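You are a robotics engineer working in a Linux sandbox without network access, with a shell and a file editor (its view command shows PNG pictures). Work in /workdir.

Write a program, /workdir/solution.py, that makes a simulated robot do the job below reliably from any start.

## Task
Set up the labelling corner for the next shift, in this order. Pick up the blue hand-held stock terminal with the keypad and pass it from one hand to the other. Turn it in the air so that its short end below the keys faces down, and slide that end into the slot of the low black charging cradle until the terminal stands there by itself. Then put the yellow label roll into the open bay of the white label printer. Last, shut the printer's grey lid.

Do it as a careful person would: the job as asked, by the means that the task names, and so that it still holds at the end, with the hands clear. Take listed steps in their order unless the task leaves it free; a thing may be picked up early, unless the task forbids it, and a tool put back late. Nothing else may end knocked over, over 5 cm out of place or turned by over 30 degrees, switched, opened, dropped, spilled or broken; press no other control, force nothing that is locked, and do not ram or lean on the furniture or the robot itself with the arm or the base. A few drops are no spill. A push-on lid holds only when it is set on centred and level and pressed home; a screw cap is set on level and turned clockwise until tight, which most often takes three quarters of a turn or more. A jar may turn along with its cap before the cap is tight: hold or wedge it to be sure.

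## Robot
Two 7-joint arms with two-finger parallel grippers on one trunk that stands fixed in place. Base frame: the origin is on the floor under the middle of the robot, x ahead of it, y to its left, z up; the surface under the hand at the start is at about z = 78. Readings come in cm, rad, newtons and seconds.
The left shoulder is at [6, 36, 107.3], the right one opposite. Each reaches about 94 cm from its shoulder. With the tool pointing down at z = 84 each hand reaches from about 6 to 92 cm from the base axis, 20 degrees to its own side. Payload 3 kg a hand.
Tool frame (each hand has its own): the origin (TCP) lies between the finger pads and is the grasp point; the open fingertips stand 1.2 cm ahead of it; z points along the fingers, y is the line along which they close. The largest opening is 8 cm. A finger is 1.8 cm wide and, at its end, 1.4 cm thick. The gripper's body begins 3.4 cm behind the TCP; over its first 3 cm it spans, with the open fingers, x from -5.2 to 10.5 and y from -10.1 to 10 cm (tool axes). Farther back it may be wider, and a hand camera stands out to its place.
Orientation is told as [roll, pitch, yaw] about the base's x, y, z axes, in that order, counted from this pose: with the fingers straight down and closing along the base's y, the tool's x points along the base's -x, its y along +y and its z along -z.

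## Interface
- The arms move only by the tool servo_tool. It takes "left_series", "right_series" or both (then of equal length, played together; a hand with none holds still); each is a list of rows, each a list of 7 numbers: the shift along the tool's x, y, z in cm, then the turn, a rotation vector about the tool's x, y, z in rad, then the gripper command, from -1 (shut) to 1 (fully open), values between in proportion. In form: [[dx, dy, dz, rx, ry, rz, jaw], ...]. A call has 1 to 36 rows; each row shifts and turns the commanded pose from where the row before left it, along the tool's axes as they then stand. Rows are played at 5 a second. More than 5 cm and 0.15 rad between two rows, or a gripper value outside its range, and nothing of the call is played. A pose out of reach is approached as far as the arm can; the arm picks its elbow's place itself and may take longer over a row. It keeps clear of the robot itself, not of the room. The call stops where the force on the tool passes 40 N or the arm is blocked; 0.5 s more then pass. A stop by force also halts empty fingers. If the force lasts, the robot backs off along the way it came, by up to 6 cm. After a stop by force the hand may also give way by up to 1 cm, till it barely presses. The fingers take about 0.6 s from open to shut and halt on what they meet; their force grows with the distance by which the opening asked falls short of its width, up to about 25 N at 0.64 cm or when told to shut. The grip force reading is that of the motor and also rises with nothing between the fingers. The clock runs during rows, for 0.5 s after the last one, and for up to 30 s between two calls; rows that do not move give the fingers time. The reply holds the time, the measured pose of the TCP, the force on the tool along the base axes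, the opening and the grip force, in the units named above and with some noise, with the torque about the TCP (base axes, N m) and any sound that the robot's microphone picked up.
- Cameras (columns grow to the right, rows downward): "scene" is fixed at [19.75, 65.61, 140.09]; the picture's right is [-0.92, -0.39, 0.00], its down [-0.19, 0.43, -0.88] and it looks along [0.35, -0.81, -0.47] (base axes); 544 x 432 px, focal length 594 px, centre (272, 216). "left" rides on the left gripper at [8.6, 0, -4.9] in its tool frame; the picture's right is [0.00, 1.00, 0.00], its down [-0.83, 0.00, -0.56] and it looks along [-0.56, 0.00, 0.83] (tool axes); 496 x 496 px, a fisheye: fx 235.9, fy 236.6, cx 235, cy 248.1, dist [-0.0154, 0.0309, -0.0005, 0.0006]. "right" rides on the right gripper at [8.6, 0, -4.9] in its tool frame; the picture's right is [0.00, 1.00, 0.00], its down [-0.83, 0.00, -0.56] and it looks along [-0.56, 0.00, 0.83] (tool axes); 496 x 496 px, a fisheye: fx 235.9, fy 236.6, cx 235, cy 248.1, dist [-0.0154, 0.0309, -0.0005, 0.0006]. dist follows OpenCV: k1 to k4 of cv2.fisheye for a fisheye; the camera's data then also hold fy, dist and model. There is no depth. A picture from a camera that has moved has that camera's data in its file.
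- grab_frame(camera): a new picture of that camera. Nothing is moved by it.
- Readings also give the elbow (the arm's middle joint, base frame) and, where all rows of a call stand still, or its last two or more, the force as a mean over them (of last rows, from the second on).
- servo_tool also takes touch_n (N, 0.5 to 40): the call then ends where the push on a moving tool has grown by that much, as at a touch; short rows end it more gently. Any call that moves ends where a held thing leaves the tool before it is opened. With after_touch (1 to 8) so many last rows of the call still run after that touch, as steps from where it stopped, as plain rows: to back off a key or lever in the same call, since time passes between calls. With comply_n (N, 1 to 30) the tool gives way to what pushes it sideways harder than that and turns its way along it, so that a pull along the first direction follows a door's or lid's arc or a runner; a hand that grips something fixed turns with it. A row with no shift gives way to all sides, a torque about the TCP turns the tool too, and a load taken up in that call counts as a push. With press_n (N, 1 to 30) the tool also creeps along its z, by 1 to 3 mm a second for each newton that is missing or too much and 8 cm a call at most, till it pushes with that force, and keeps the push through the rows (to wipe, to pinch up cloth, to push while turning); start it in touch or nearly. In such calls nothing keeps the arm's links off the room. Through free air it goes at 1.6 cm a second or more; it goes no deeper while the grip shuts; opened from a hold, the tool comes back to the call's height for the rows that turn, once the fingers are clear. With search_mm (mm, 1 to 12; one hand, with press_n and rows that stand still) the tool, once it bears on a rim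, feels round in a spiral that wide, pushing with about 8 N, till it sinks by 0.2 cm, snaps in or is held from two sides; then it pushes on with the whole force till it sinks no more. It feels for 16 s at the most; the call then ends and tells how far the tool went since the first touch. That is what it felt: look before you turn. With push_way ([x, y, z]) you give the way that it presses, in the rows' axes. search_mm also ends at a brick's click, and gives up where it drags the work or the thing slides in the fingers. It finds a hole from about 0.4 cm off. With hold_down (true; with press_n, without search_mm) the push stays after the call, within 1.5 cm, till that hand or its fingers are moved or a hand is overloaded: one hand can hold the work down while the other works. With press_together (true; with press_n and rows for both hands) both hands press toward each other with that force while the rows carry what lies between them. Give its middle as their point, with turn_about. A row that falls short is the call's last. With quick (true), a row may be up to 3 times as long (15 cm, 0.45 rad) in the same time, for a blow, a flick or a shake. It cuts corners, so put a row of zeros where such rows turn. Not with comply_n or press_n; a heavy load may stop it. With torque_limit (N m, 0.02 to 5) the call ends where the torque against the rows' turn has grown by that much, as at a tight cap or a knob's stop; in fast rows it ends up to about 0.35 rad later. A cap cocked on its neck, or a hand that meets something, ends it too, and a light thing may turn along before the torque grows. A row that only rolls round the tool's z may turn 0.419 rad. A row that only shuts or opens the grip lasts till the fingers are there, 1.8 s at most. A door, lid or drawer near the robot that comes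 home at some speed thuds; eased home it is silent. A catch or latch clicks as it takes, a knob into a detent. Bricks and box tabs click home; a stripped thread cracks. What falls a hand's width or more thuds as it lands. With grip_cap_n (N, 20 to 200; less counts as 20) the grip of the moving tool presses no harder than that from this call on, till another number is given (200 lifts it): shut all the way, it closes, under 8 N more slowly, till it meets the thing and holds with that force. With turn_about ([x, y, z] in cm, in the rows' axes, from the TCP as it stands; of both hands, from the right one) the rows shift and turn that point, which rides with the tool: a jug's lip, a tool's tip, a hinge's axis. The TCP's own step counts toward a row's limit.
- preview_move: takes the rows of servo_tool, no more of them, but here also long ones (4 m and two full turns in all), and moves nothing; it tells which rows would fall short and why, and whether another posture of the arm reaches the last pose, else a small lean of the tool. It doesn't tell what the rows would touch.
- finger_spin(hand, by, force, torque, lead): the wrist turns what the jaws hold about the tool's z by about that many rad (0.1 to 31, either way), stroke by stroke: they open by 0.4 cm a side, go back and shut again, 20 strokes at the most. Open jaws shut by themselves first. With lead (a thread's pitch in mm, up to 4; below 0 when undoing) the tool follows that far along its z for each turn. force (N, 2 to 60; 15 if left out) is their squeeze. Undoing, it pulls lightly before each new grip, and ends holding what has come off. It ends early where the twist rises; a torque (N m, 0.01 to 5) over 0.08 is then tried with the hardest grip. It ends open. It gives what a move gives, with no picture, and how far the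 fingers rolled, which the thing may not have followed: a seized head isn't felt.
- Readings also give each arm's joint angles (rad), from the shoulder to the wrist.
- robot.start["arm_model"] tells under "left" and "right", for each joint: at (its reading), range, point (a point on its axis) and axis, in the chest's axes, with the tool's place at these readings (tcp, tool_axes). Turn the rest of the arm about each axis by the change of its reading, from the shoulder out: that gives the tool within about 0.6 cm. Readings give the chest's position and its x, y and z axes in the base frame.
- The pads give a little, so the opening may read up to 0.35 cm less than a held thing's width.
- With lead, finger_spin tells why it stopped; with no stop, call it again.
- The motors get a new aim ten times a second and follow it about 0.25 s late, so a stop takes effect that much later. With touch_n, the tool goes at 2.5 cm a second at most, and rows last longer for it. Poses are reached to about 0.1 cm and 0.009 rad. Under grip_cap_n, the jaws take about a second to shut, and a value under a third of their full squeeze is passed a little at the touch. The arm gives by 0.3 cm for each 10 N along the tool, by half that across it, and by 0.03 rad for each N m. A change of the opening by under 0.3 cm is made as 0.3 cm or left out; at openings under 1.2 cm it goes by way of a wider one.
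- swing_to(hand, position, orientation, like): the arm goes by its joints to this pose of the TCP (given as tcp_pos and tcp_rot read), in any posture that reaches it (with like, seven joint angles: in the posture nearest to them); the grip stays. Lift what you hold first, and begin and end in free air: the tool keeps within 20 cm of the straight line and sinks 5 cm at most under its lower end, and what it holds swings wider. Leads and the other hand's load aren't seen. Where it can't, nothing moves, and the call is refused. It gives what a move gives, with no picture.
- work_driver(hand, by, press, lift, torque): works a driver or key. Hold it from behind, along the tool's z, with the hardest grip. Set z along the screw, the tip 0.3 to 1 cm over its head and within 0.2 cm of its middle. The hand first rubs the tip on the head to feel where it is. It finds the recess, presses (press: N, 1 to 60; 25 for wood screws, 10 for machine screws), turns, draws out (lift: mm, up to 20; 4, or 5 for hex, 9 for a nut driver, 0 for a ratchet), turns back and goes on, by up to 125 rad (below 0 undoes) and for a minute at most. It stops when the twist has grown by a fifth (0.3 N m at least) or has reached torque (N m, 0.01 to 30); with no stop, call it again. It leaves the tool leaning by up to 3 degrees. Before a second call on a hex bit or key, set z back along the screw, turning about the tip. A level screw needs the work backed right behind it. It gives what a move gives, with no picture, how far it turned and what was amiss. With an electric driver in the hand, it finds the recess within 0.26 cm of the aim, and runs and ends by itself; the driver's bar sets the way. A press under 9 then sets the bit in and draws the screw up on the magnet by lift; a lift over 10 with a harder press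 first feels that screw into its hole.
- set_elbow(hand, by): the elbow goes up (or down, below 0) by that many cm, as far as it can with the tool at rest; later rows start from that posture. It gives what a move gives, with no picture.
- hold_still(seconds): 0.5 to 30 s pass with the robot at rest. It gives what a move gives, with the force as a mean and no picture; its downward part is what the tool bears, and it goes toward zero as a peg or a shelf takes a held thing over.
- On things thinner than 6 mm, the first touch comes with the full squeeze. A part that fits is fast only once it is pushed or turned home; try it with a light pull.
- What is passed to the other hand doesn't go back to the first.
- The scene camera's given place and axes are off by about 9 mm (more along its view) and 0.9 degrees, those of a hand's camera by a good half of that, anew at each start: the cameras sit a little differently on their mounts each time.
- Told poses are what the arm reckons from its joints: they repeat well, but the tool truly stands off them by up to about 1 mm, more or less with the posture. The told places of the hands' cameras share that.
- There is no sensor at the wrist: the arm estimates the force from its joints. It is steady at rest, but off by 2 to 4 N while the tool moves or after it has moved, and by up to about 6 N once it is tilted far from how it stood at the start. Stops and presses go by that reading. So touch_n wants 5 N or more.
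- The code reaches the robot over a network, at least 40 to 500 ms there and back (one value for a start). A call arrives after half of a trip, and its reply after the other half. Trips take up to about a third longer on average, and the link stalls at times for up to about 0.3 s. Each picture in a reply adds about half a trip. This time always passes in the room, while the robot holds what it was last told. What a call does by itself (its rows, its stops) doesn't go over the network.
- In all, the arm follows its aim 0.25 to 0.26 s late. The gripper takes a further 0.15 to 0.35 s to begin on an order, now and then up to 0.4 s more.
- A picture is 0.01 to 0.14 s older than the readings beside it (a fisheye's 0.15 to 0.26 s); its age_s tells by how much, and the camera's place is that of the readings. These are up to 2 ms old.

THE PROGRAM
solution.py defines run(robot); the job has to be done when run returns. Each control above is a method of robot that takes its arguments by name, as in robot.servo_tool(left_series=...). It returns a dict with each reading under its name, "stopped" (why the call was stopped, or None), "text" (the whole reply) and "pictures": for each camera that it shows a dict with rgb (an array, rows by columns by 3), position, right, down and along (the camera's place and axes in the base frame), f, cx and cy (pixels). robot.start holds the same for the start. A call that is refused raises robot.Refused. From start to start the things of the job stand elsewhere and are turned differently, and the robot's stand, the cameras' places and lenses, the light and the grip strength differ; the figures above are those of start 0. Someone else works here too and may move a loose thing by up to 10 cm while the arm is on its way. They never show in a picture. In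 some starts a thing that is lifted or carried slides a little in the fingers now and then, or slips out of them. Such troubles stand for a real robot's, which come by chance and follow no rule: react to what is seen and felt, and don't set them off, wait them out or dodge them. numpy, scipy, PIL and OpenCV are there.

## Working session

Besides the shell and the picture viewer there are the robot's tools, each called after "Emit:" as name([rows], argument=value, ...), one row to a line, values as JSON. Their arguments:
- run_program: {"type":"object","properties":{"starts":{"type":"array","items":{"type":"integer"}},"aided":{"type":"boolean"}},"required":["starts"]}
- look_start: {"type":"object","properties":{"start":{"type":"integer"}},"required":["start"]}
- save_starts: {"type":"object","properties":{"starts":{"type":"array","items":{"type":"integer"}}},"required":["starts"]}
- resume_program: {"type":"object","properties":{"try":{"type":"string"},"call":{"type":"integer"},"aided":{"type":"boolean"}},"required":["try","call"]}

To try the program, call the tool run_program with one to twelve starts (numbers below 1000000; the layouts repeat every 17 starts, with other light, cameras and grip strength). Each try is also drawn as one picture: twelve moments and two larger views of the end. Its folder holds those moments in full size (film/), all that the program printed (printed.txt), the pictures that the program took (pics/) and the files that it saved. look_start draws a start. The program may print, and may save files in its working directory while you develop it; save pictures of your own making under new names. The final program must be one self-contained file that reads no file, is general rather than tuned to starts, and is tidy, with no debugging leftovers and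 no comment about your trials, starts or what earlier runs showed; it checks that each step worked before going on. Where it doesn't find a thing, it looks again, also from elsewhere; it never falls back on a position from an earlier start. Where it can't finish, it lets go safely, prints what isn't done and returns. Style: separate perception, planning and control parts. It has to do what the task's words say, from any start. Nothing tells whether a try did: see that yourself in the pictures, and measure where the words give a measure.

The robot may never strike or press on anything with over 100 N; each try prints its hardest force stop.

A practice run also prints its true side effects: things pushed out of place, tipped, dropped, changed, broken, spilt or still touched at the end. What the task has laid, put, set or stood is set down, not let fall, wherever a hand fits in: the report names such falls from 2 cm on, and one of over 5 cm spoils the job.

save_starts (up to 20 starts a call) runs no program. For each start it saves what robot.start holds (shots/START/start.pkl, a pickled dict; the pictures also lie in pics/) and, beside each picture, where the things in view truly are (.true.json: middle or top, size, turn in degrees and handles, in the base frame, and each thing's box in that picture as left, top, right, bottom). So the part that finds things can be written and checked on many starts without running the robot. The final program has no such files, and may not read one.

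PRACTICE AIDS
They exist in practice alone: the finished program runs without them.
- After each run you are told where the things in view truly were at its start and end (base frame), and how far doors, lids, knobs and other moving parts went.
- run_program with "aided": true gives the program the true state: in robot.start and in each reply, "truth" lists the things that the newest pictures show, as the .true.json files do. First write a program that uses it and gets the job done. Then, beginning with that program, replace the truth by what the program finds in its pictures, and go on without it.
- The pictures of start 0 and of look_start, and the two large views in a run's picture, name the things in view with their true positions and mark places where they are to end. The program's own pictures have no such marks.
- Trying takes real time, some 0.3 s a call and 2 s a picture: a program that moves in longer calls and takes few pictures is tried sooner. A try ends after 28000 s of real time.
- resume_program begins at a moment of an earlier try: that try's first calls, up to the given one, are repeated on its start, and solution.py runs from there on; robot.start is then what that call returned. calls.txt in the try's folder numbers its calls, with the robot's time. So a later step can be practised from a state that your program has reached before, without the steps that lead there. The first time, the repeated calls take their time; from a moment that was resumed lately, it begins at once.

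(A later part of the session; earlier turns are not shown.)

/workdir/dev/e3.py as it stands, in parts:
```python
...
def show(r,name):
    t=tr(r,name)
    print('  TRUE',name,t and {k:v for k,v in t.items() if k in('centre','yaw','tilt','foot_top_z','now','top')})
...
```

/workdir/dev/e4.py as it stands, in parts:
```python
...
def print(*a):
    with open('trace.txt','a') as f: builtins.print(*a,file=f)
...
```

View /workdir/pics/a.png

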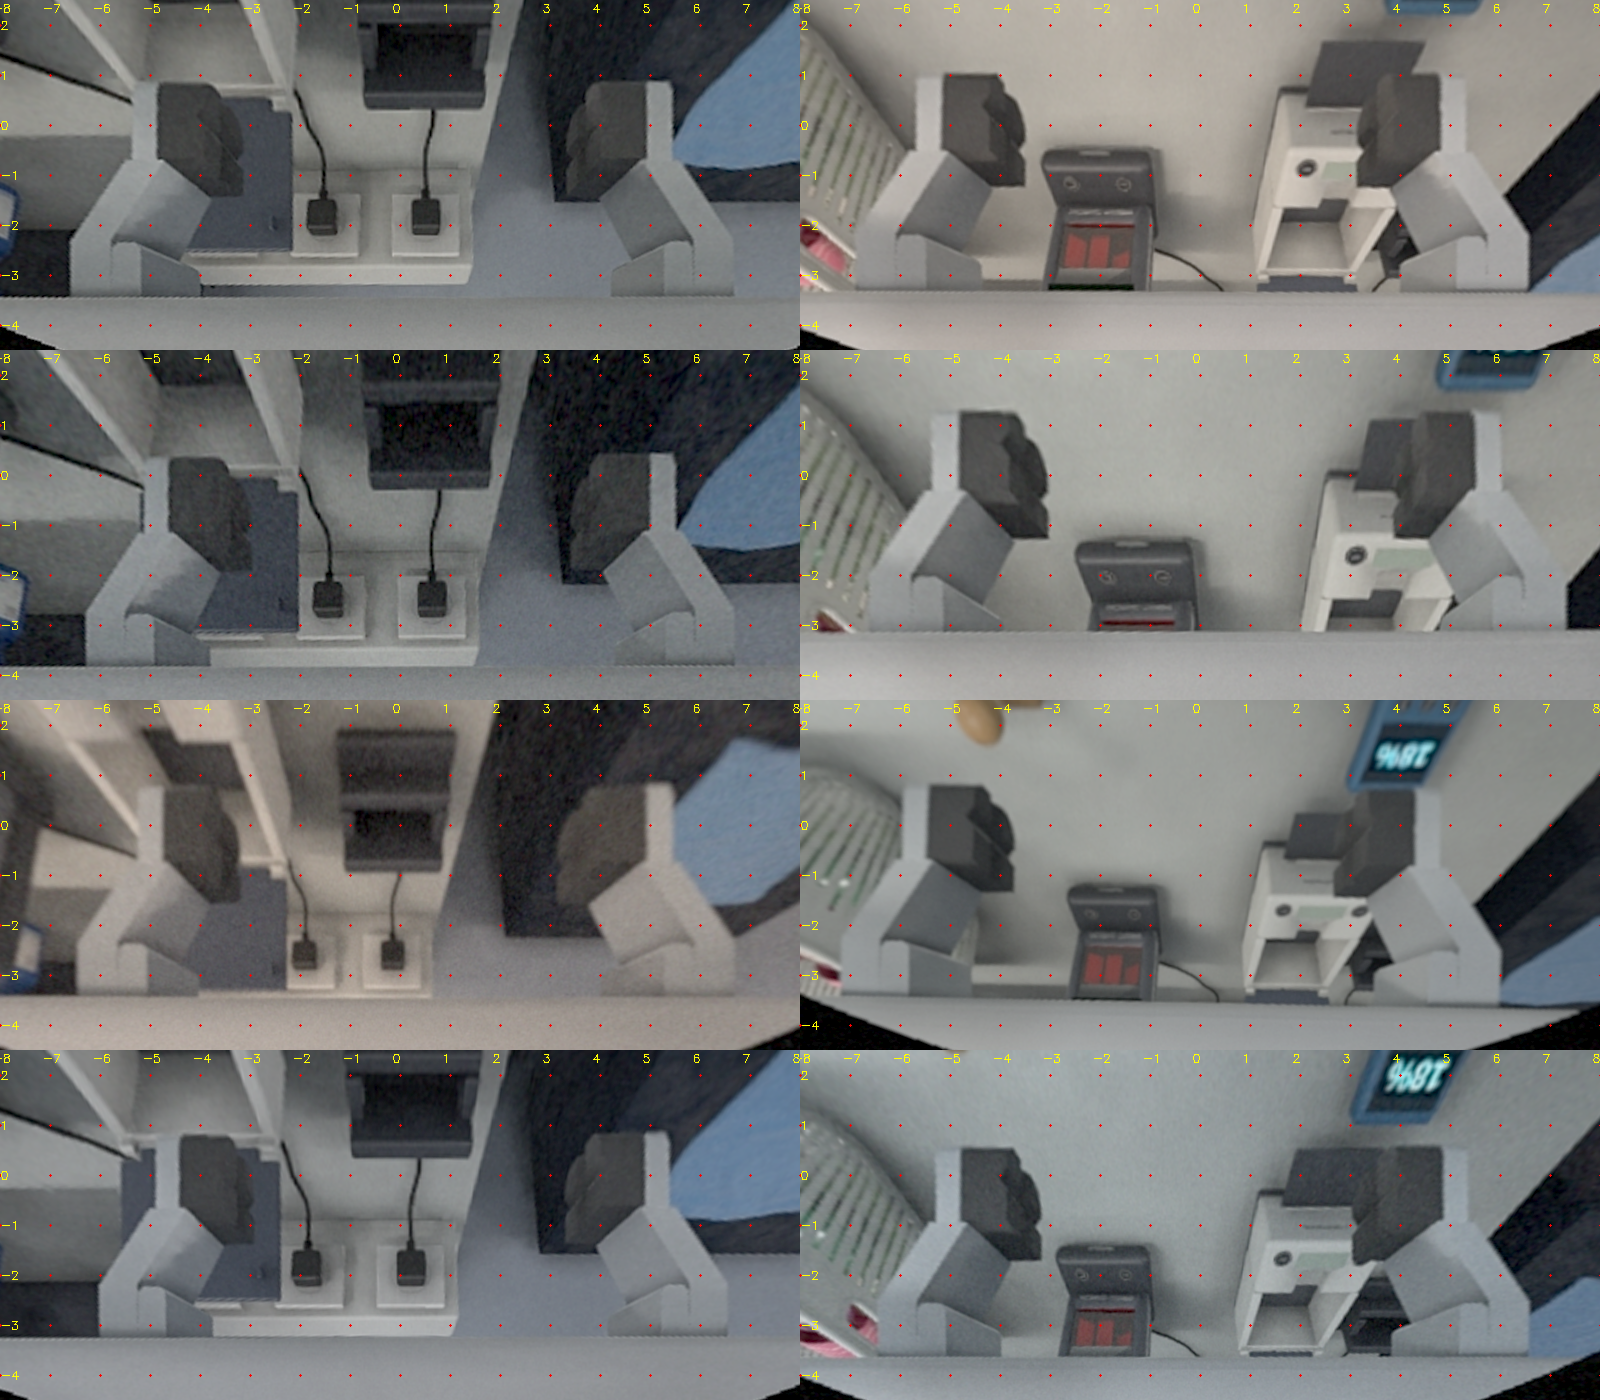

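```bash
mkdir -p /workdir/src && cd /workdir && cat > src/a_head.py <<'E'
"""Sets up the labelling corner: docks the stock terminal, loads the label roll, shuts the lid.

The file has four parts: geometry, perception (what is where), planning (where the hands
should go) and control (moving, feeling and checking). Lengths are in cm, angles in rad.
"""
from collections import namedtuple

import cv2
import numpy as np
from scipy import ndimage
from scipy.spatial.transform import Rotation

HANDS = ("left", "right")
COUNTER_Z = 78.0

# Terminal frame: x towards the screen end, y across, z out of the keypad, origin in the middle.
TERMINAL_HALF = np.array([7.75, 3.5, 1.2])
# Roll frame: z along the core, origin in the middle.
ROLL_RADIUS = 3.1
ROLL_HALF = 3.1
# Cradle frame: origin on the counter under the slot, x towards the tall back wall.
SLOT_FLOOR = 1.8
SLOT_MOUTH = 5.3
CRADLE_TOP = 7.7
# Printer frame: origin on the counter under the bay, x towards the hinge.
BAY_FLOOR = 1.4
BAY_RIM = 9.0
HINGE = np.array([5.55, 0.0, 9.4])
LID_LENGTH = 11.6
# Tool frame.
FINGERTIP = 1.25
FULL_OPENING = 8.0


# ======================================================================================
# Geometry
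# ======================================================================================

X, Y, Z = np.eye(3)
TOOL_DOWN = np.diag([-1.0, 1.0, -1.0])


def unit(v):
    return v / np.maximum(np.linalg.norm(v, axis=-1, keepdims=True), 1e-9)


def dot(a, b):
    return (a * b).sum(-1)


def turn(rotvec):
    return Rotation.from_rotvec(rotvec).as_matrix()


def rotvec_of(matrix):
    return Rotation.from_matrix(matrix).as_rotvec()


def heading(direction):
    return float(np.arctan2(direction[1], direction[0]))


def wrapped(angle, lowest=-np.pi):
    return (angle - lowest) % (2 * np.pi) + lowest


def tool_axes(yaw=0.0, pitch=0.0, roll=0.0):
    """The tool's axes for an orientation as the robot tells it."""
    return Rotation.from_euler("xyz", [roll, pitch, yaw]).as_matrix() @ TOOL_DOWN


class Pose:
    """A place p and axes R (as columns). `a @ b` chains poses, `a @ points` maps points."""

    def __init__(self, p=(0.0, 0.0, 0.0), R=None):
        self.p = np.array(p, float)
        self.R = np.eye(3) if R is None else np.array(R, float)

    def __matmul__(self, other):
        if isinstance(other, Pose):
            return Pose(self.p + self.R @ other.p, self.R @ other.R)
        return np.asarray(other, float) @ self.R.T + self.p

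    def inverse(self):
        return Pose(-self.R.T @ self.p, self.R.T)

    def shifted(self, step):
        return Pose(self.p + step, self.R)

    def at_height(self, z):
        return Pose([self.p[0], self.p[1], z], self.R)

    def nudged(self, twist):
        """Moved by a shift and a rotation vector, both in the pose's own axes."""
        return self @ Pose(twist[:3], turn(twist[3:]))

    def twist_to(self, other):
        relative = self.inverse() @ other
        return np.r_[relative.p, rotvec_of(relative.R)]

    def near(self, other, shift, angle):
        twist = self.twist_to(other)
        return np.linalg.norm(twist[:3]) <= shift and np.linalg.norm(twist[3:]) <= angle

    @property
    def yaw(self):
        return heading(self.R[:, 0])


E
cat > src/b_shapes.py <<'E'
# ======================================================================================
# Perception: the shapes of the things
# ======================================================================================

GREY, BLUE, YELLOW = range(3)
CORNER, MARK, BARREL = range(3)
Solid = namedtuple("Solid", "pose half")


class Shape:
    """Sample points on a thing's edges, and boxes that stand for its bulk.

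    Each sample lies between two faces with the normals a and b. `outline` is the sign with
    which `channel` changes when leaving the thing (0: either); `crease` is the sign with which
    the brightness changes from face a to face b (0: no edge is expected there). For a mark on a
    flat face, a is the face's normal and b points out of the mark.
    """

    FIELDS = ("point", "tangent", "a", "b", "radius", "kind", "channel", "outline", "crease")

    def __init__(self):
        self.solids = []
        self._samples = []

    def finished(self):
        for name, column in zip(self.FIELDS, zip(*self._samples)):
            setattr(self, name, np.array(column))
        return self

    def line(self, start, end, a, b, kind=MARK, radius=0.0, channel=GREY, outline=1, crease=0, gap=0.6):
        start, end = np.array(start, float), np.array(end, float)
        count = max(1, round(np.linalg.norm(end - start) / gap))
        for part in (np.arange(count) + 0.5) / count:
            self._samples.append((start + part * (end - start), unit(end - start), a, b,
                                  radius, kind, channel, outline, crease))

    def ring(self, centre, size, a, count, kind=MARK, channel=GREY, outline=1, crease=0):
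        """A circle in a plane across z."""
        for angle in np.linspace(0, 2 * np.pi, count, endpoint=False):
            out = np.array([np.cos(angle), np.sin(angle), 0.0])
            self._samples.append((centre + size * out, np.cross(Z, out), a, out,
                                  0.0, kind, channel, outline, crease))

    def patch(self, x0, x1, y0, y1, z, channel=GREY, outline=1):
        """A rectangular mark on a face that looks along z."""
        for start, end, out in (((x0, y0), (x0, y1), -X), ((x1, y0), (x1, y1), X),
                                ((x0, y0), (x1, y0), -Y), ((x0, y1), (x1, y1), Y)):
            self.line((*start, z), (*end, z), Z, out, channel=channel, outline=outline)

    def bulk(self, low, high):
        low, high = np.array(low, float), np.array(high, float)
        self.solids.append(Solid(Pose((low + high) / 2), (high - low) / 2))

    def box(self, low, high, radius=0.0, channel=GREY, outline=1, crease=0, bottom=True):
        """A box with rounded edges; `crease` holds for the edges round its top."""
        self.bulk(low, high)
        centre, inner = self.solids[-1].pose.p, self.solids[-1].half - radius
        for first, second, along in ((Z, X, Y), (Z, Y, X), (X, Y, Z)):
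            for a in (first, -first):
                if a[2] < 0 and not bottom:
                    continue
                for b in (second, -second):
                    middle = centre + inner * (a + b)
                    self.line(middle - inner * along, middle + inner * along, a, b, CORNER, radius,
                              channel, outline, crease if a[2] > 0 else 0)


def terminal_shape(with_face):
    shape = Shape()
    shape.box(-TERMINAL_HALF, TERMINAL_HALF, 0.6, BLUE, -1)
    if with_face:
        shape.patch(2.2, 6.75, -2.75, 2.75, 1.22, BLUE, 1)
        for x in (0.85, -0.65, -2.15, -3.65):
            for y in (-1.8, 0.0, 1.8):
                shape.ring(np.array([x, y, 1.25]), 0.56, Z, 4, channel=BLUE)
    return shape.finished()


def roll_shape():
    shape = Shape()
    shape.bulk([-2.2, -2.2, -ROLL_HALF], [2.2, 2.2, ROLL_HALF])
    for end in (Z, -Z):
        shape.line(-0.9 * ROLL_HALF * end, 0.9 * ROLL_HALF * end, X, X, BARREL, ROLL_RADIUS, YELLOW, -1)
        shape.ring(ROLL_HALF * end, ROLL_RADIUS, end, 28, CORNER, YELLOW, -1, 1)
        shape.ring(ROLL_HALF * end, 1.25, end, 14)
    return shape.finished()


def cradle_shape():
    shape = Shape()
    look = dict(radius=0.3, crease=-1, bottom=False)
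    shape.box([-5.0, -5.2, 0.0], [5.0, 5.2, SLOT_FLOOR], **look)
    shape.box([1.45, -4.9, 1.5], [3.15, 4.9, CRADLE_TOP], **look)
    shape.box([-2.55, -4.9, 1.5], [-1.45, 4.9, 4.7], **look)
    shape.box([-1.45, 3.8, 1.5], [1.45, 4.9, SLOT_MOUTH], **look)
    shape.box([-1.45, -4.9, 1.5], [1.45, -3.8, SLOT_MOUTH], **look)
    return shape.finished()


def printer_shape():
    shape = Shape()
    shape.bulk([-11.25, -6.0, 0.0], [-4.85, 6.0, BAY_RIM])
    shape.bulk([4.85, -6.0, 0.0], [5.75, 6.0, BAY_RIM])
    shape.box([-16.25, -4.0, 3.3], [-11.25, 4.0, 3.5])
    shape.patch(-4.85, 4.85, -4.9, 4.9, BAY_FLOOR)
    for side in (-1, 1):
        shape.bulk([-4.85, min(4.9 * side, 6 * side), 0.0], [4.85, max(4.9 * side, 6 * side), BAY_RIM])
        shape.ring(np.array([-9.5, 4.0 * side, BAY_RIM + 0.03]), 0.85, Z, 12)
        shape.line([-4.5, 4.9 * side, BAY_RIM], [4.5, 4.9 * side, BAY_RIM], Z, -side * Y, outline=-1)
        shape.line([-10.5, 5.9 * side, BAY_RIM], [4.5, 5.9 * side, BAY_RIM], Z, side * Y, outline=-1)
        shape.line([-4.85, 2.0 * side, BAY_RIM], [-4.85, 4.5 * side, BAY_RIM], Z, X, outline=-1)
        shape.line([-10.5, 6.0 * side, BAY_FLOOR], [5.0, 6.0 * side, BAY_FLOOR], side * Y, Z)
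    return shape.finished()


def lid_shape():
    """Lid frame: origin on the hinge, axes as the printer's when the lid is shut."""
    shape = Shape()
    shape.box([-LID_LENGTH, -5.9, -0.25], [-0.8, 5.9, 0.25], 0.2, outline=0)
    return shape.finished()


def gripper_shape(opening):
    """What a hand's camera sees of its own fingers and palm."""
    shape = Shape()
    shape.line([2.2, -6.0, -3.64], [2.2, 6.0, -3.64], -Z, -X, outline=0)
    shape.bulk([-3.2, -10.2, -13.0], [2.2, 10.2, -3.7])
    for side in (-1, 1):
        def at(x, out, z):
            return x, side * (opening / 2 + out), z
        out = side * Y
        shape.line(at(0.88, 0.85, -0.5), at(0.88, 0.85, 0.7), X, out, gap=0.15)
        shape.line(at(0.7, 0.85, -0.7), at(-0.7, 0.85, -0.7), -Z, out, gap=0.15)
        shape.line(at(0.88, 0.2, 0.87), at(0.88, 0.75, 0.87), X, Z, outline=0, gap=0.15)
        shape.line(at(0.88, 0.95, 0.87), at(0.88, 1.25, 0.87), X, Z, outline=0, gap=0.15)
        shape.line(at(0.88, 1.33, -0.5), at(0.88, 1.33, 0.7), X, out, outline=0, gap=0.2)
        shape.line(at(0.9, 1.5, -0.9), at(1.0, 2.45, -2.15), X, out, outline=0, gap=0.2)
        shape.line(at(1.03, 2.62, -2.45), at(1.03, 2.62, -3.1), X, out, outline=0, gap=0.2)
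        for low, high in ((at(-0.9, 0.0, -0.9), at(0.9, 1.4, 0.9)), (at(-1.0, 0.6, -3.7), at(1.0, 2.6, -0.9))):
            shape.bulk(np.minimum(low, high), np.maximum(low, high))
    return shape.finished()


TERMINAL, TERMINAL_BODY = terminal_shape(True), terminal_shape(False)
ROLL, CRADLE, PRINTER, LID = roll_shape(), cradle_shape(), printer_shape(), lid_shape()


def lid_pose(printer, angle):
    return printer @ Pose(HINGE, turn(angle * Y))


def placed(shape, pose):
    return [Solid(pose @ solid.pose, solid.half) for solid in shape.solids]


def ray_hits(solids, origin, rays, near, far, margin):
    """Which rays meet one of the boxes, grown by `margin`, between the distances near and far."""
    hit = np.zeros(len(rays), bool)
    for solid in solids:
        start = (origin - solid.pose.p) @ solid.pose.R
        way = rays @ solid.pose.R
        way = np.where(np.abs(way) < 1e-9, 1e-9, way)
        half = np.maximum(solid.half + margin, 0.02)
        first, second = (-half - start) / way, (half - start) / way
        enter = np.maximum(np.minimum(first, second).max(1), near)
        hit |= enter < np.minimum(np.maximum(first, second).min(1), far)
    return hit


E
cat > src/c_fit.py <<'E'
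# ======================================================================================
# Perception: pictures, and fitting shapes to them
# ======================================================================================

PIXEL = 1 / 236
LENS_CIRCLE = 1.08
MOUNT_SPREAD = np.array([0.35, 0.35, 0.5, 0.007, 0.007, 0.007])
FAINTEST_EDGE = np.array([0.012, 0.008, 0.008])
ON_COUNTER = np.array([3.0, 3.0, 0.3, 0.002, 0.002, 0.5])
UNKNOWN = np.array([3.0, 3.0, 3.0, 0.5, 0.5, 0.5])


class Mount:
    """How a camera truly sits, as a twist away from its told place."""

    def __init__(self):
        self.error = np.zeros(6)


class View:
    """One picture of a hand's fisheye camera, with the pose and opening of that hand."""

    def __init__(self, picture, mount, tool, opening):
        left, _, right = np.linalg.svd(np.array([picture["right"], picture["down"], picture["along"]]).T)
        self.told = Pose(picture["position"], left @ right)
        self.mount, self.tool, self.gripper = mount, tool, gripper_shape(opening)
        self.focal = np.array([picture["f"], picture.get("fy", picture["f"])])
        self.centre = np.array([picture["cx"], picture["cy"]])
        self.lens = np.r_[np.array(picture["dist"])[::-1], 1.0]
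        self.blinds = placed(self.gripper, tool)
        self.channels = self._channels(picture["rgb"])
        self.size = np.array(self.channels.shape[1::-1])

    @staticmethod
    def _channels(rgb):
        """Brightness, blueness and yellowness, with the bright grey surfaces taken as (1, 0, 0)."""
        colour = cv2.GaussianBlur(rgb.astype(np.float32), (0, 0), 0.7)
        pixels = colour[::4, ::4].reshape(-1, 3)
        level = pixels.min(1)
        white = np.median(pixels[level >= np.percentile(level, 75)], axis=0)
        red, green, blue = np.moveaxis(colour / np.maximum(white, 1.0), -1, 0)
        return np.dstack([(red + green + blue) / 3, blue - red, (red + green) / 2 - blue])

    @property
    def pose(self):
        return self.told.nudged(self.mount.error)

    def pixels(self, rays):
        """Where directions in the base frame show in the picture, and whether they do."""
        local = rays @ self.pose.R
        side = np.maximum(np.hypot(local[..., 0], local[..., 1]), 1e-9)
        angle = np.arctan2(side, local[..., 2])
        radius = angle * np.polyval(self.lens, np.minimum(angle, 1.6) ** 2)
        spot = local[..., :2] * (radius / side)[..., None] * self.focal + self.centre
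        return spot, (angle < LENS_CIRCLE) & ((spot > 1) & (spot < self.size - 2)).all(-1)

    def rays(self, spots):
        flat = (np.asarray(spots, float) - self.centre) / self.focal
        radius = np.maximum(np.linalg.norm(flat, axis=-1), 1e-9)
        angle = radius
        for _ in range(6):
            angle = radius / np.polyval(self.lens, angle ** 2)
        local = np.concatenate([flat * (np.sin(angle) / radius)[..., None], np.cos(angle)[..., None]], -1)
        return local @ self.pose.R.T

    def along(self, rays, image=None):
        """The picture's values along a two-dimensional array of directions."""
        spot, inside = self.pixels(rays)
        spot = spot.astype(np.float32)
        return cv2.remap(self.channels if image is None else image, spot[..., 0], spot[..., 1],
                         cv2.INTER_LINEAR), inside

    def at(self, points, image=None):
        """The picture's values at a two-dimensional array of points, and which of them it shows."""
        origin = self.pose.p
        rays = points - origin
        values, inside = self.along(rays, image)
        hidden = ray_hits(self.blinds, origin, rays.reshape(-1, 3), 0.0, 1.0, 0.3)
        return values, inside & ~hidden.reshape(inside.shape)


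Edges = namedtuple("Edges", "index point across channel sign")
Matches = namedtuple("Matches", "index point normal weight")


def visible_edges(shape, pose, view, hiders):
    """The edge samples that the view should show, each with the direction across its edge."""
    eye = pose.inverse() @ view.pose.p
    sight = unit(shape.point - eye)
    across = unit(np.cross(shape.tangent, sight))
    facing_a, facing_b = dot(shape.a, sight) < 0, dot(shape.b, sight) < 0
    corner, mark = shape.kind == CORNER, shape.kind == MARK
    crease = corner & facing_a & facing_b
    outline = (corner & (facing_a != facing_b)) | (shape.kind == BARREL)
    outward = np.where(mark[:, None], shape.b, np.where(crease[:, None], shape.b - shape.a, shape.a + shape.b))
    across *= np.where((dot(across, outward) < 0) & (shape.kind != BARREL), -1, 1)[:, None]
    point = shape.point + shape.radius[:, None] * np.where(crease[:, None], unit(shape.a + shape.b), across)
    channel, sign = shape.channel.copy(), np.where(crease, shape.crease, shape.outline)

    # The rim of a coloured thing's pale end stands out by its brightness only.
    pale_end = outline & corner & facing_a & (shape.crease > 0)
    channel[pale_end], sign[pale_end] = GREY, 0
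    # Against the thing itself an outline may be lighter or darker.
    ray, distance = unit(point - eye), np.linalg.norm(point - eye, axis=1)
    sign[outline & ray_hits(shape.solids, eye, unit(point + 0.35 * across - eye), 0.0, 1e3, 0.0)] = 0

    shown = outline | (crease & (shape.crease != 0)) | (mark & (dot(shape.a, sight) < -0.12))
    shown &= np.abs(dot(shape.tangent, sight)) < 0.96
    if shape is not view.gripper:
        shown &= ~ray_hits(shape.solids, eye, ray, 0.0, distance, -0.1 - 0.3 * shape.radius[corner].max())
        shown &= ~ray_hits(view.blinds + hiders, view.pose.p, ray @ pose.R.T, 0.0, distance - 0.3, 0.2)
    shown &= view.pixels(ray @ pose.R.T)[1]
    return Edges(np.flatnonzero(shown), pose @ point[shown], across[shown] @ pose.R.T, channel[shown], sign[shown])


def match_edges(shape, pose, view, reach, hiders):
    """Looks up to `reach` cm to both sides of every expected edge for the one in the picture.

    A match is a plane through the camera in which the point should lie; weight 0 means none.
    """
    edges = visible_edges(shape, pose, view, hiders)
    count = len(edges.index)
    if count == 0:
        return Matches(edges.index, edges.point, edges.across, np.zeros(0))
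    sight = edges.point - view.pose.p
    span = np.maximum(reach / np.linalg.norm(sight, axis=1), 3 * PIXEL)
    sight = unit(sight)
    across = unit(edges.across - dot(edges.across, sight)[:, None] * sight)
    steps = np.linspace(-1, 1, 31)
    rays = sight[:, None] + (span[:, None] * steps)[..., None] * across[:, None]
    beside = 1.2 * PIXEL * np.cross(sight, across)[:, None]
    values, inside = view.along(rays)
    values = (values + view.along(rays + beside)[0] + view.along(rays - beside)[0]) / 3
    rows = np.arange(count)
    profile = ndimage.gaussian_filter1d(values[rows, :, edges.channel], 1.0, axis=1, mode="nearest")
    stride = span * (steps[1] - steps[0])
    slope = np.gradient(profile, axis=1) / np.minimum(stride / PIXEL, 1.0)[:, None]
    slope = np.where(edges.sign[:, None] == 0, np.abs(slope), slope * edges.sign[:, None])
    before, here, after = slope[:, :-2], slope[:, 1:-1], slope[:, 2:]
    peaks = (here >= before) & (here > after) & inside[:, 1:-1] & (here > FAINTEST_EDGE[edges.channel, None])
    merit = np.where(peaks, here * np.exp(-1.5 * steps[1:-1] ** 2), 0.0)
    best = merit.argmax(1)
    before, here, after = before[rows, best], here[rows, best], after[rows, best]
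    fine = np.clip(0.5 * (after - before) / np.maximum(2 * here - before - after, 1e-9), -0.5, 0.5)
    offset = span * steps[1:-1][best] + fine * stride
    weight = np.where(merit[rows, best] > 0, np.minimum(here / (4 * FAINTEST_EDGE[edges.channel]), 1.0), 0.0)
    return Matches(edges.index, edges.point, unit(across - offset[:, None] * sight), weight)


class Guess:
    """A thing's pose while it is being fitted; `spread` is how far it may stray, in its own axes."""

    def __init__(self, shape, pose, spread, hiders=()):
        self.shape, self.pose, self.first = shape, pose, pose
        self.spread, self.hiders = np.array(spread, float), list(hiders)


def fit(guesses, views, reaches, calibrate=False):
    """Moves the guesses, and with `calibrate` the cameras' mounts too, onto the pictures' edges."""
    mounts = list(dict.fromkeys(view.mount for view in views)) if calibrate else []
    slot = {item: slice(6 * i, 6 * i + 6) for i, item in enumerate(guesses + mounts)}
    stiffness = np.concatenate([guess.spread for guess in guesses] + [MOUNT_SPREAD] * len(mounts)) ** -2.0
    for reach in reaches:
        blocks = []
        for view in views:
            camera = view.pose
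            for guess in guesses + [None] * calibrate:
                shape, pose = (guess.shape, guess.pose) if guess else (view.gripper, view.tool)
                found = match_edges(shape, pose, view, reach if guess else min(reach, 0.3),
                                    guess.hiders if guess else [])
                sight = found.point - camera.p
                distance = np.linalg.norm(sight, axis=1)
                pull = found.normal / distance[:, None]
                jacobian = np.zeros((len(distance), len(stiffness)))
                if guess:
                    jacobian[:, slot[guess]] = np.hstack([pull @ pose.R, np.cross(found.point - pose.p, pull) @ pose.R])
                if calibrate:
                    jacobian[:, slot[view.mount]] = -np.hstack([pull @ camera.R, np.cross(sight, pull) @ camera.R])
                noise = np.hypot(PIXEL, (0.1 if guess else 0.03) / distance)
                blocks.append((jacobian, dot(pull, sight), found.weight / noise ** 2,
                               np.maximum(0.25 * reach / distance, 0.8 * PIXEL)))
        jacobian, error, weight, tolerance = (np.concatenate(part) for part in zip(*blocks))
        strayed = np.concatenate([guess.first.twist_to(guess.pose) for guess in guesses]
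                                 + [mount.error for mount in mounts])
        step = np.zeros(len(stiffness))
        for _ in range(5):
            weighted = jacobian.T * (weight / (1 + ((error + jacobian @ step) / tolerance) ** 2))
            step = -np.linalg.solve(weighted @ jacobian + np.diag(stiffness), weighted @ error + stiffness * strayed)
        for guess in guesses:
            guess.pose = guess.pose.nudged(step[slot[guess]])
        for mount in mounts:
            mount.error = mount.error + step[slot[mount]]


def support(guess, views, fewest=20):
    """The share of the expected edges that the pictures show where the guess has them."""
    seen = expected = 0
    for view in views:
        found = match_edges(guess.shape, guess.pose, view, 0.4, guess.hiders)
        sight = found.point - view.pose.p
        slack = np.maximum(1.3 * PIXEL * np.linalg.norm(sight, axis=1), 0.15)
        seen += np.sum((np.abs(dot(found.normal, sight)) < slack) * np.minimum(2 * found.weight, 1.0))
        expected += len(found.index)
    return seen / max(expected, fewest)


def seat_camera(views):
    """Finds how a camera sits on its mount from where its own open fingers show."""
    mount = views[0].mount
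    mount.error = np.zeros(6)
    steps = np.arange(-1.2, 1.21, 0.1)
    shifts = np.stack(np.meshgrid(steps, steps, 1.5 * steps[::2]), -1).reshape(-1, 3)
    merit = np.zeros(len(shifts))
    for view in views:
        edges = visible_edges(view.gripper, view.tool, view, [])
        sight = edges.point - view.told.p - (shifts @ view.told.R.T)[:, None]
        outer, inner = (view.along(sight + side * edges.across)[0][..., GREY] for side in (0.12, -0.12))
        change = outer - inner
        merit += np.where(edges.sign == 0, 0.5 * np.abs(change), change * edges.sign).clip(-0.25, 0.25).sum(1)
    mount.error[:3] = shifts[merit.argmax()]
    fit([], views, (0.25, 0.15, 0.1, 0.1), calibrate=True)


E
cat > dev/data.py <<'E'
import sys,pickle,glob,os
sys.path.insert(0,'/workdir/dev')
src=''.join(open(f).read() for f in sorted(glob.glob('/workdir/src/[a-z]_*.py')))
exec(compile(src,'solution','exec'),globals())
CAM_IN_TOOL=None
def load(run,cams=('left','right')):
    M={c:Mount() for c in cams}; out=[]
    for e in pickle.load(open(f'/workdir/runs/{run}/log.pkl','rb')):
        c=e['cam']
        if c not in cams: continue
        st=e['st']; pic=e['reply']['pictures'][c]
        tool=Pose(st[c+'_tcp_pos'],tool_axes(*st[c+'_tcp_rot'][::-1]))
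        v=View(pic,M[c],tool,st[c+'_grip_width']); v.cam=c; v.rgb=pic['rgb']; v.tag=e['tag']; v.st=st
        v.truth={t['name']:t for t in (e['reply'].get('truth') or [])}
        out.append(v)
    return out
def draw(v,guesses,k=2,own=False):
    im=cv2.resize(np.clip(255*(v.rgb[...,::-1]/255.)**(1/1.4),0,255).astype(np.uint8),None,fx=k,fy=k,interpolation=cv2.INTER_CUBIC)
    for sh,po,hid in [(g.shape,g.pose,g.hiders) for g in guesses]+[(v.gripper,v.tool,[])]*own:
        m=match_edges(sh,po,v,0.3,hid); s=m.point-v.pose.p
        if not len(s): continue
        uv=v.pixels(s)[0]; e=np.abs(dot(m.normal,unit(s)))/PIXEL
        for u,w,ee in zip(uv,m.weight,e):
            cv2.circle(im,tuple(np.round(((u+0.5)*k-0.5)*16).astype(int).tolist()),16,(255,0,255) if w==0 else (0,255,0) if ee<1.3 else (0,0,255),-1,cv2.LINE_AA,4)
    return im
def tile(ims,cols):
    h=max(i.shape[0] for i in ims); w=max(i.shape[1] for i in ims)
    ims=[cv2.copyMakeBorder(i,0,h-i.shape[0],0,w-i.shape[1],0) for i in ims]
    while len(ims)%cols: ims.append(np.zeros_like(ims[0]))
    return np.vstack([np.hstack(ims[i:i+cols]) for i in range(0,len(ims),cols)])
E
cat > /tmp/t.py <<'E'
exec(open('/workdir/dev/data.py').read())
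np.set_printoptions(precision=3,suppress=True,linewidth=200)
for s in (0,1,2,7):
  st=pickle.load(open(f'shots/{s}/start.pkl','rb'))
  for c in HANDS:
    tool=Pose(st[c+'_tcp_pos'],tool_axes(*st[c+'_tcp_rot'][::-1])); v=View(st['pictures'][c],Mount(),tool,8)
    r=tool.inverse()@v.told; print(s,c,r.p,r.R[:,2],r.R[:,0],v.focal,v.centre,v.lens)
V=load('002_start0'); import time; t=time.time()
seat_camera(V[:4]); print(V[0].mount.error,time.time()-t)
G=[Guess(PRINTER,Pose([69.75,-1,78]),ON_COUNTER),Guess(CRADLE,Pose([75,15,78]),ON_COUNTER),Guess(TERMINAL,Pose([44.75,3,79.2]),ON_COUNTER),Guess(ROLL,Pose([49.5,-20.5,81.1]),ON_COUNTER)]
G.append(Guess(LID,lid_pose(G[0].pose,np.radians(100)),[0.01,0.01,0.01,0.001,0.3,0.001]))
fit(G,V,(0.8,0.5,0.3,0.2),calibrate=True); print(V[0].mount.error,time.time()-t)
for g in G: print(g.pose.p,g.first.twist_to(g.pose),support(g,V))
cv2.imwrite('pics/a.png',tile([draw(V[i],G,own=True)[:850] for i in (3,9,11,13)],2))
E
python3 /tmp/t.py
```

```text
0 left [ 8.47  -0.01  -4.943] [-0.563 -0.     0.827] [0. 1. 0.] [235.9 236.6] [235.  248.1] [ 0.001 -0.001  0.031 -0.015  1.   ]
0 right [ 8.57  0.03 -4.94] [-0.562  0.001  0.827] [ 0.001  1.    -0.   ] [235.9 236.6] [235.  248.1] [ 0.001 -0.001  0.031 -0.015  1.   ]
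1 left [ 8.54 -0.07 -4.92] [-0.564  0.     0.826] [ 0.  1. -0.] [235.9 236.6] [235.  248.1] [ 0.001 -0.001  0.031 -0.015  1.   ]
1 right [ 8.57   0.003 -4.92 ] [-0.563  0.001  0.826] [ 0.001  1.    -0.   ] [235.9 236.6] [235.  248.1] [ 0.001 -0.001  0.031 -0.015  1.   ]
2 left [ 8.58  0.1  -4.92] [-0.563  0.002  0.827] [ 0.001  1.    -0.002] [235.9 236.6] [235.  248.1] [ 0.001 -0.001  0.031 -0.015  1.   ]
2 right [ 8.62   0.02  -4.893] [-0.563  0.001  0.826] [ 0.001  1.    -0.001] [235.9 236.6] [235.  248.1] [ 0.001 -0.001  0.031 -0.015  1.   ]
7 left [ 8.62  0.12 -4.93] [-0.563 -0.     0.827] [-0.001  1.    -0.   ] [235.9 236.6] [235.  248.1] [ 0.001 -0.001  0.031 -0.015  1.   ]
7 right [ 8.63   0.04  -4.873] [-0.563 -0.001  0.827] [-0.001  1.     0.   ] [235.9 236.6] [235.  248.1] [ 0.001 -0.001  0.031 -0.015  1.   ]
[-0.214  0.1   -0.413 -0.026 -0.002 -0.003] 0.5707926750183105
[-0.217  0.283 -0.461 -0.004 -0.003 -0.001] 1.1797454357147217
[69.845 -1.058 77.895] [ 0.095 -0.058 -0.105 -0.003 -0.001 -0.002] 0.9300674455576375
[75.057 14.991 77.855] [ 0.057 -0.009 -0.145  0.    -0.001  0.003] 0.7394412161665849
[44.786  2.969 79.11 ] [ 0.036 -0.031 -0.09   0.001 -0.001  0.003] 0.9161822443596191
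[ 49.595 -20.513  80.993] [ 0.095 -0.013 -0.107 -0.001 -0.    -0.537] 0.9356630960859873
[75.3   -0.99  87.389] [ 0.01   0.01   0.001  0.    -0.002 -0.001] 0.6384718626258266
```

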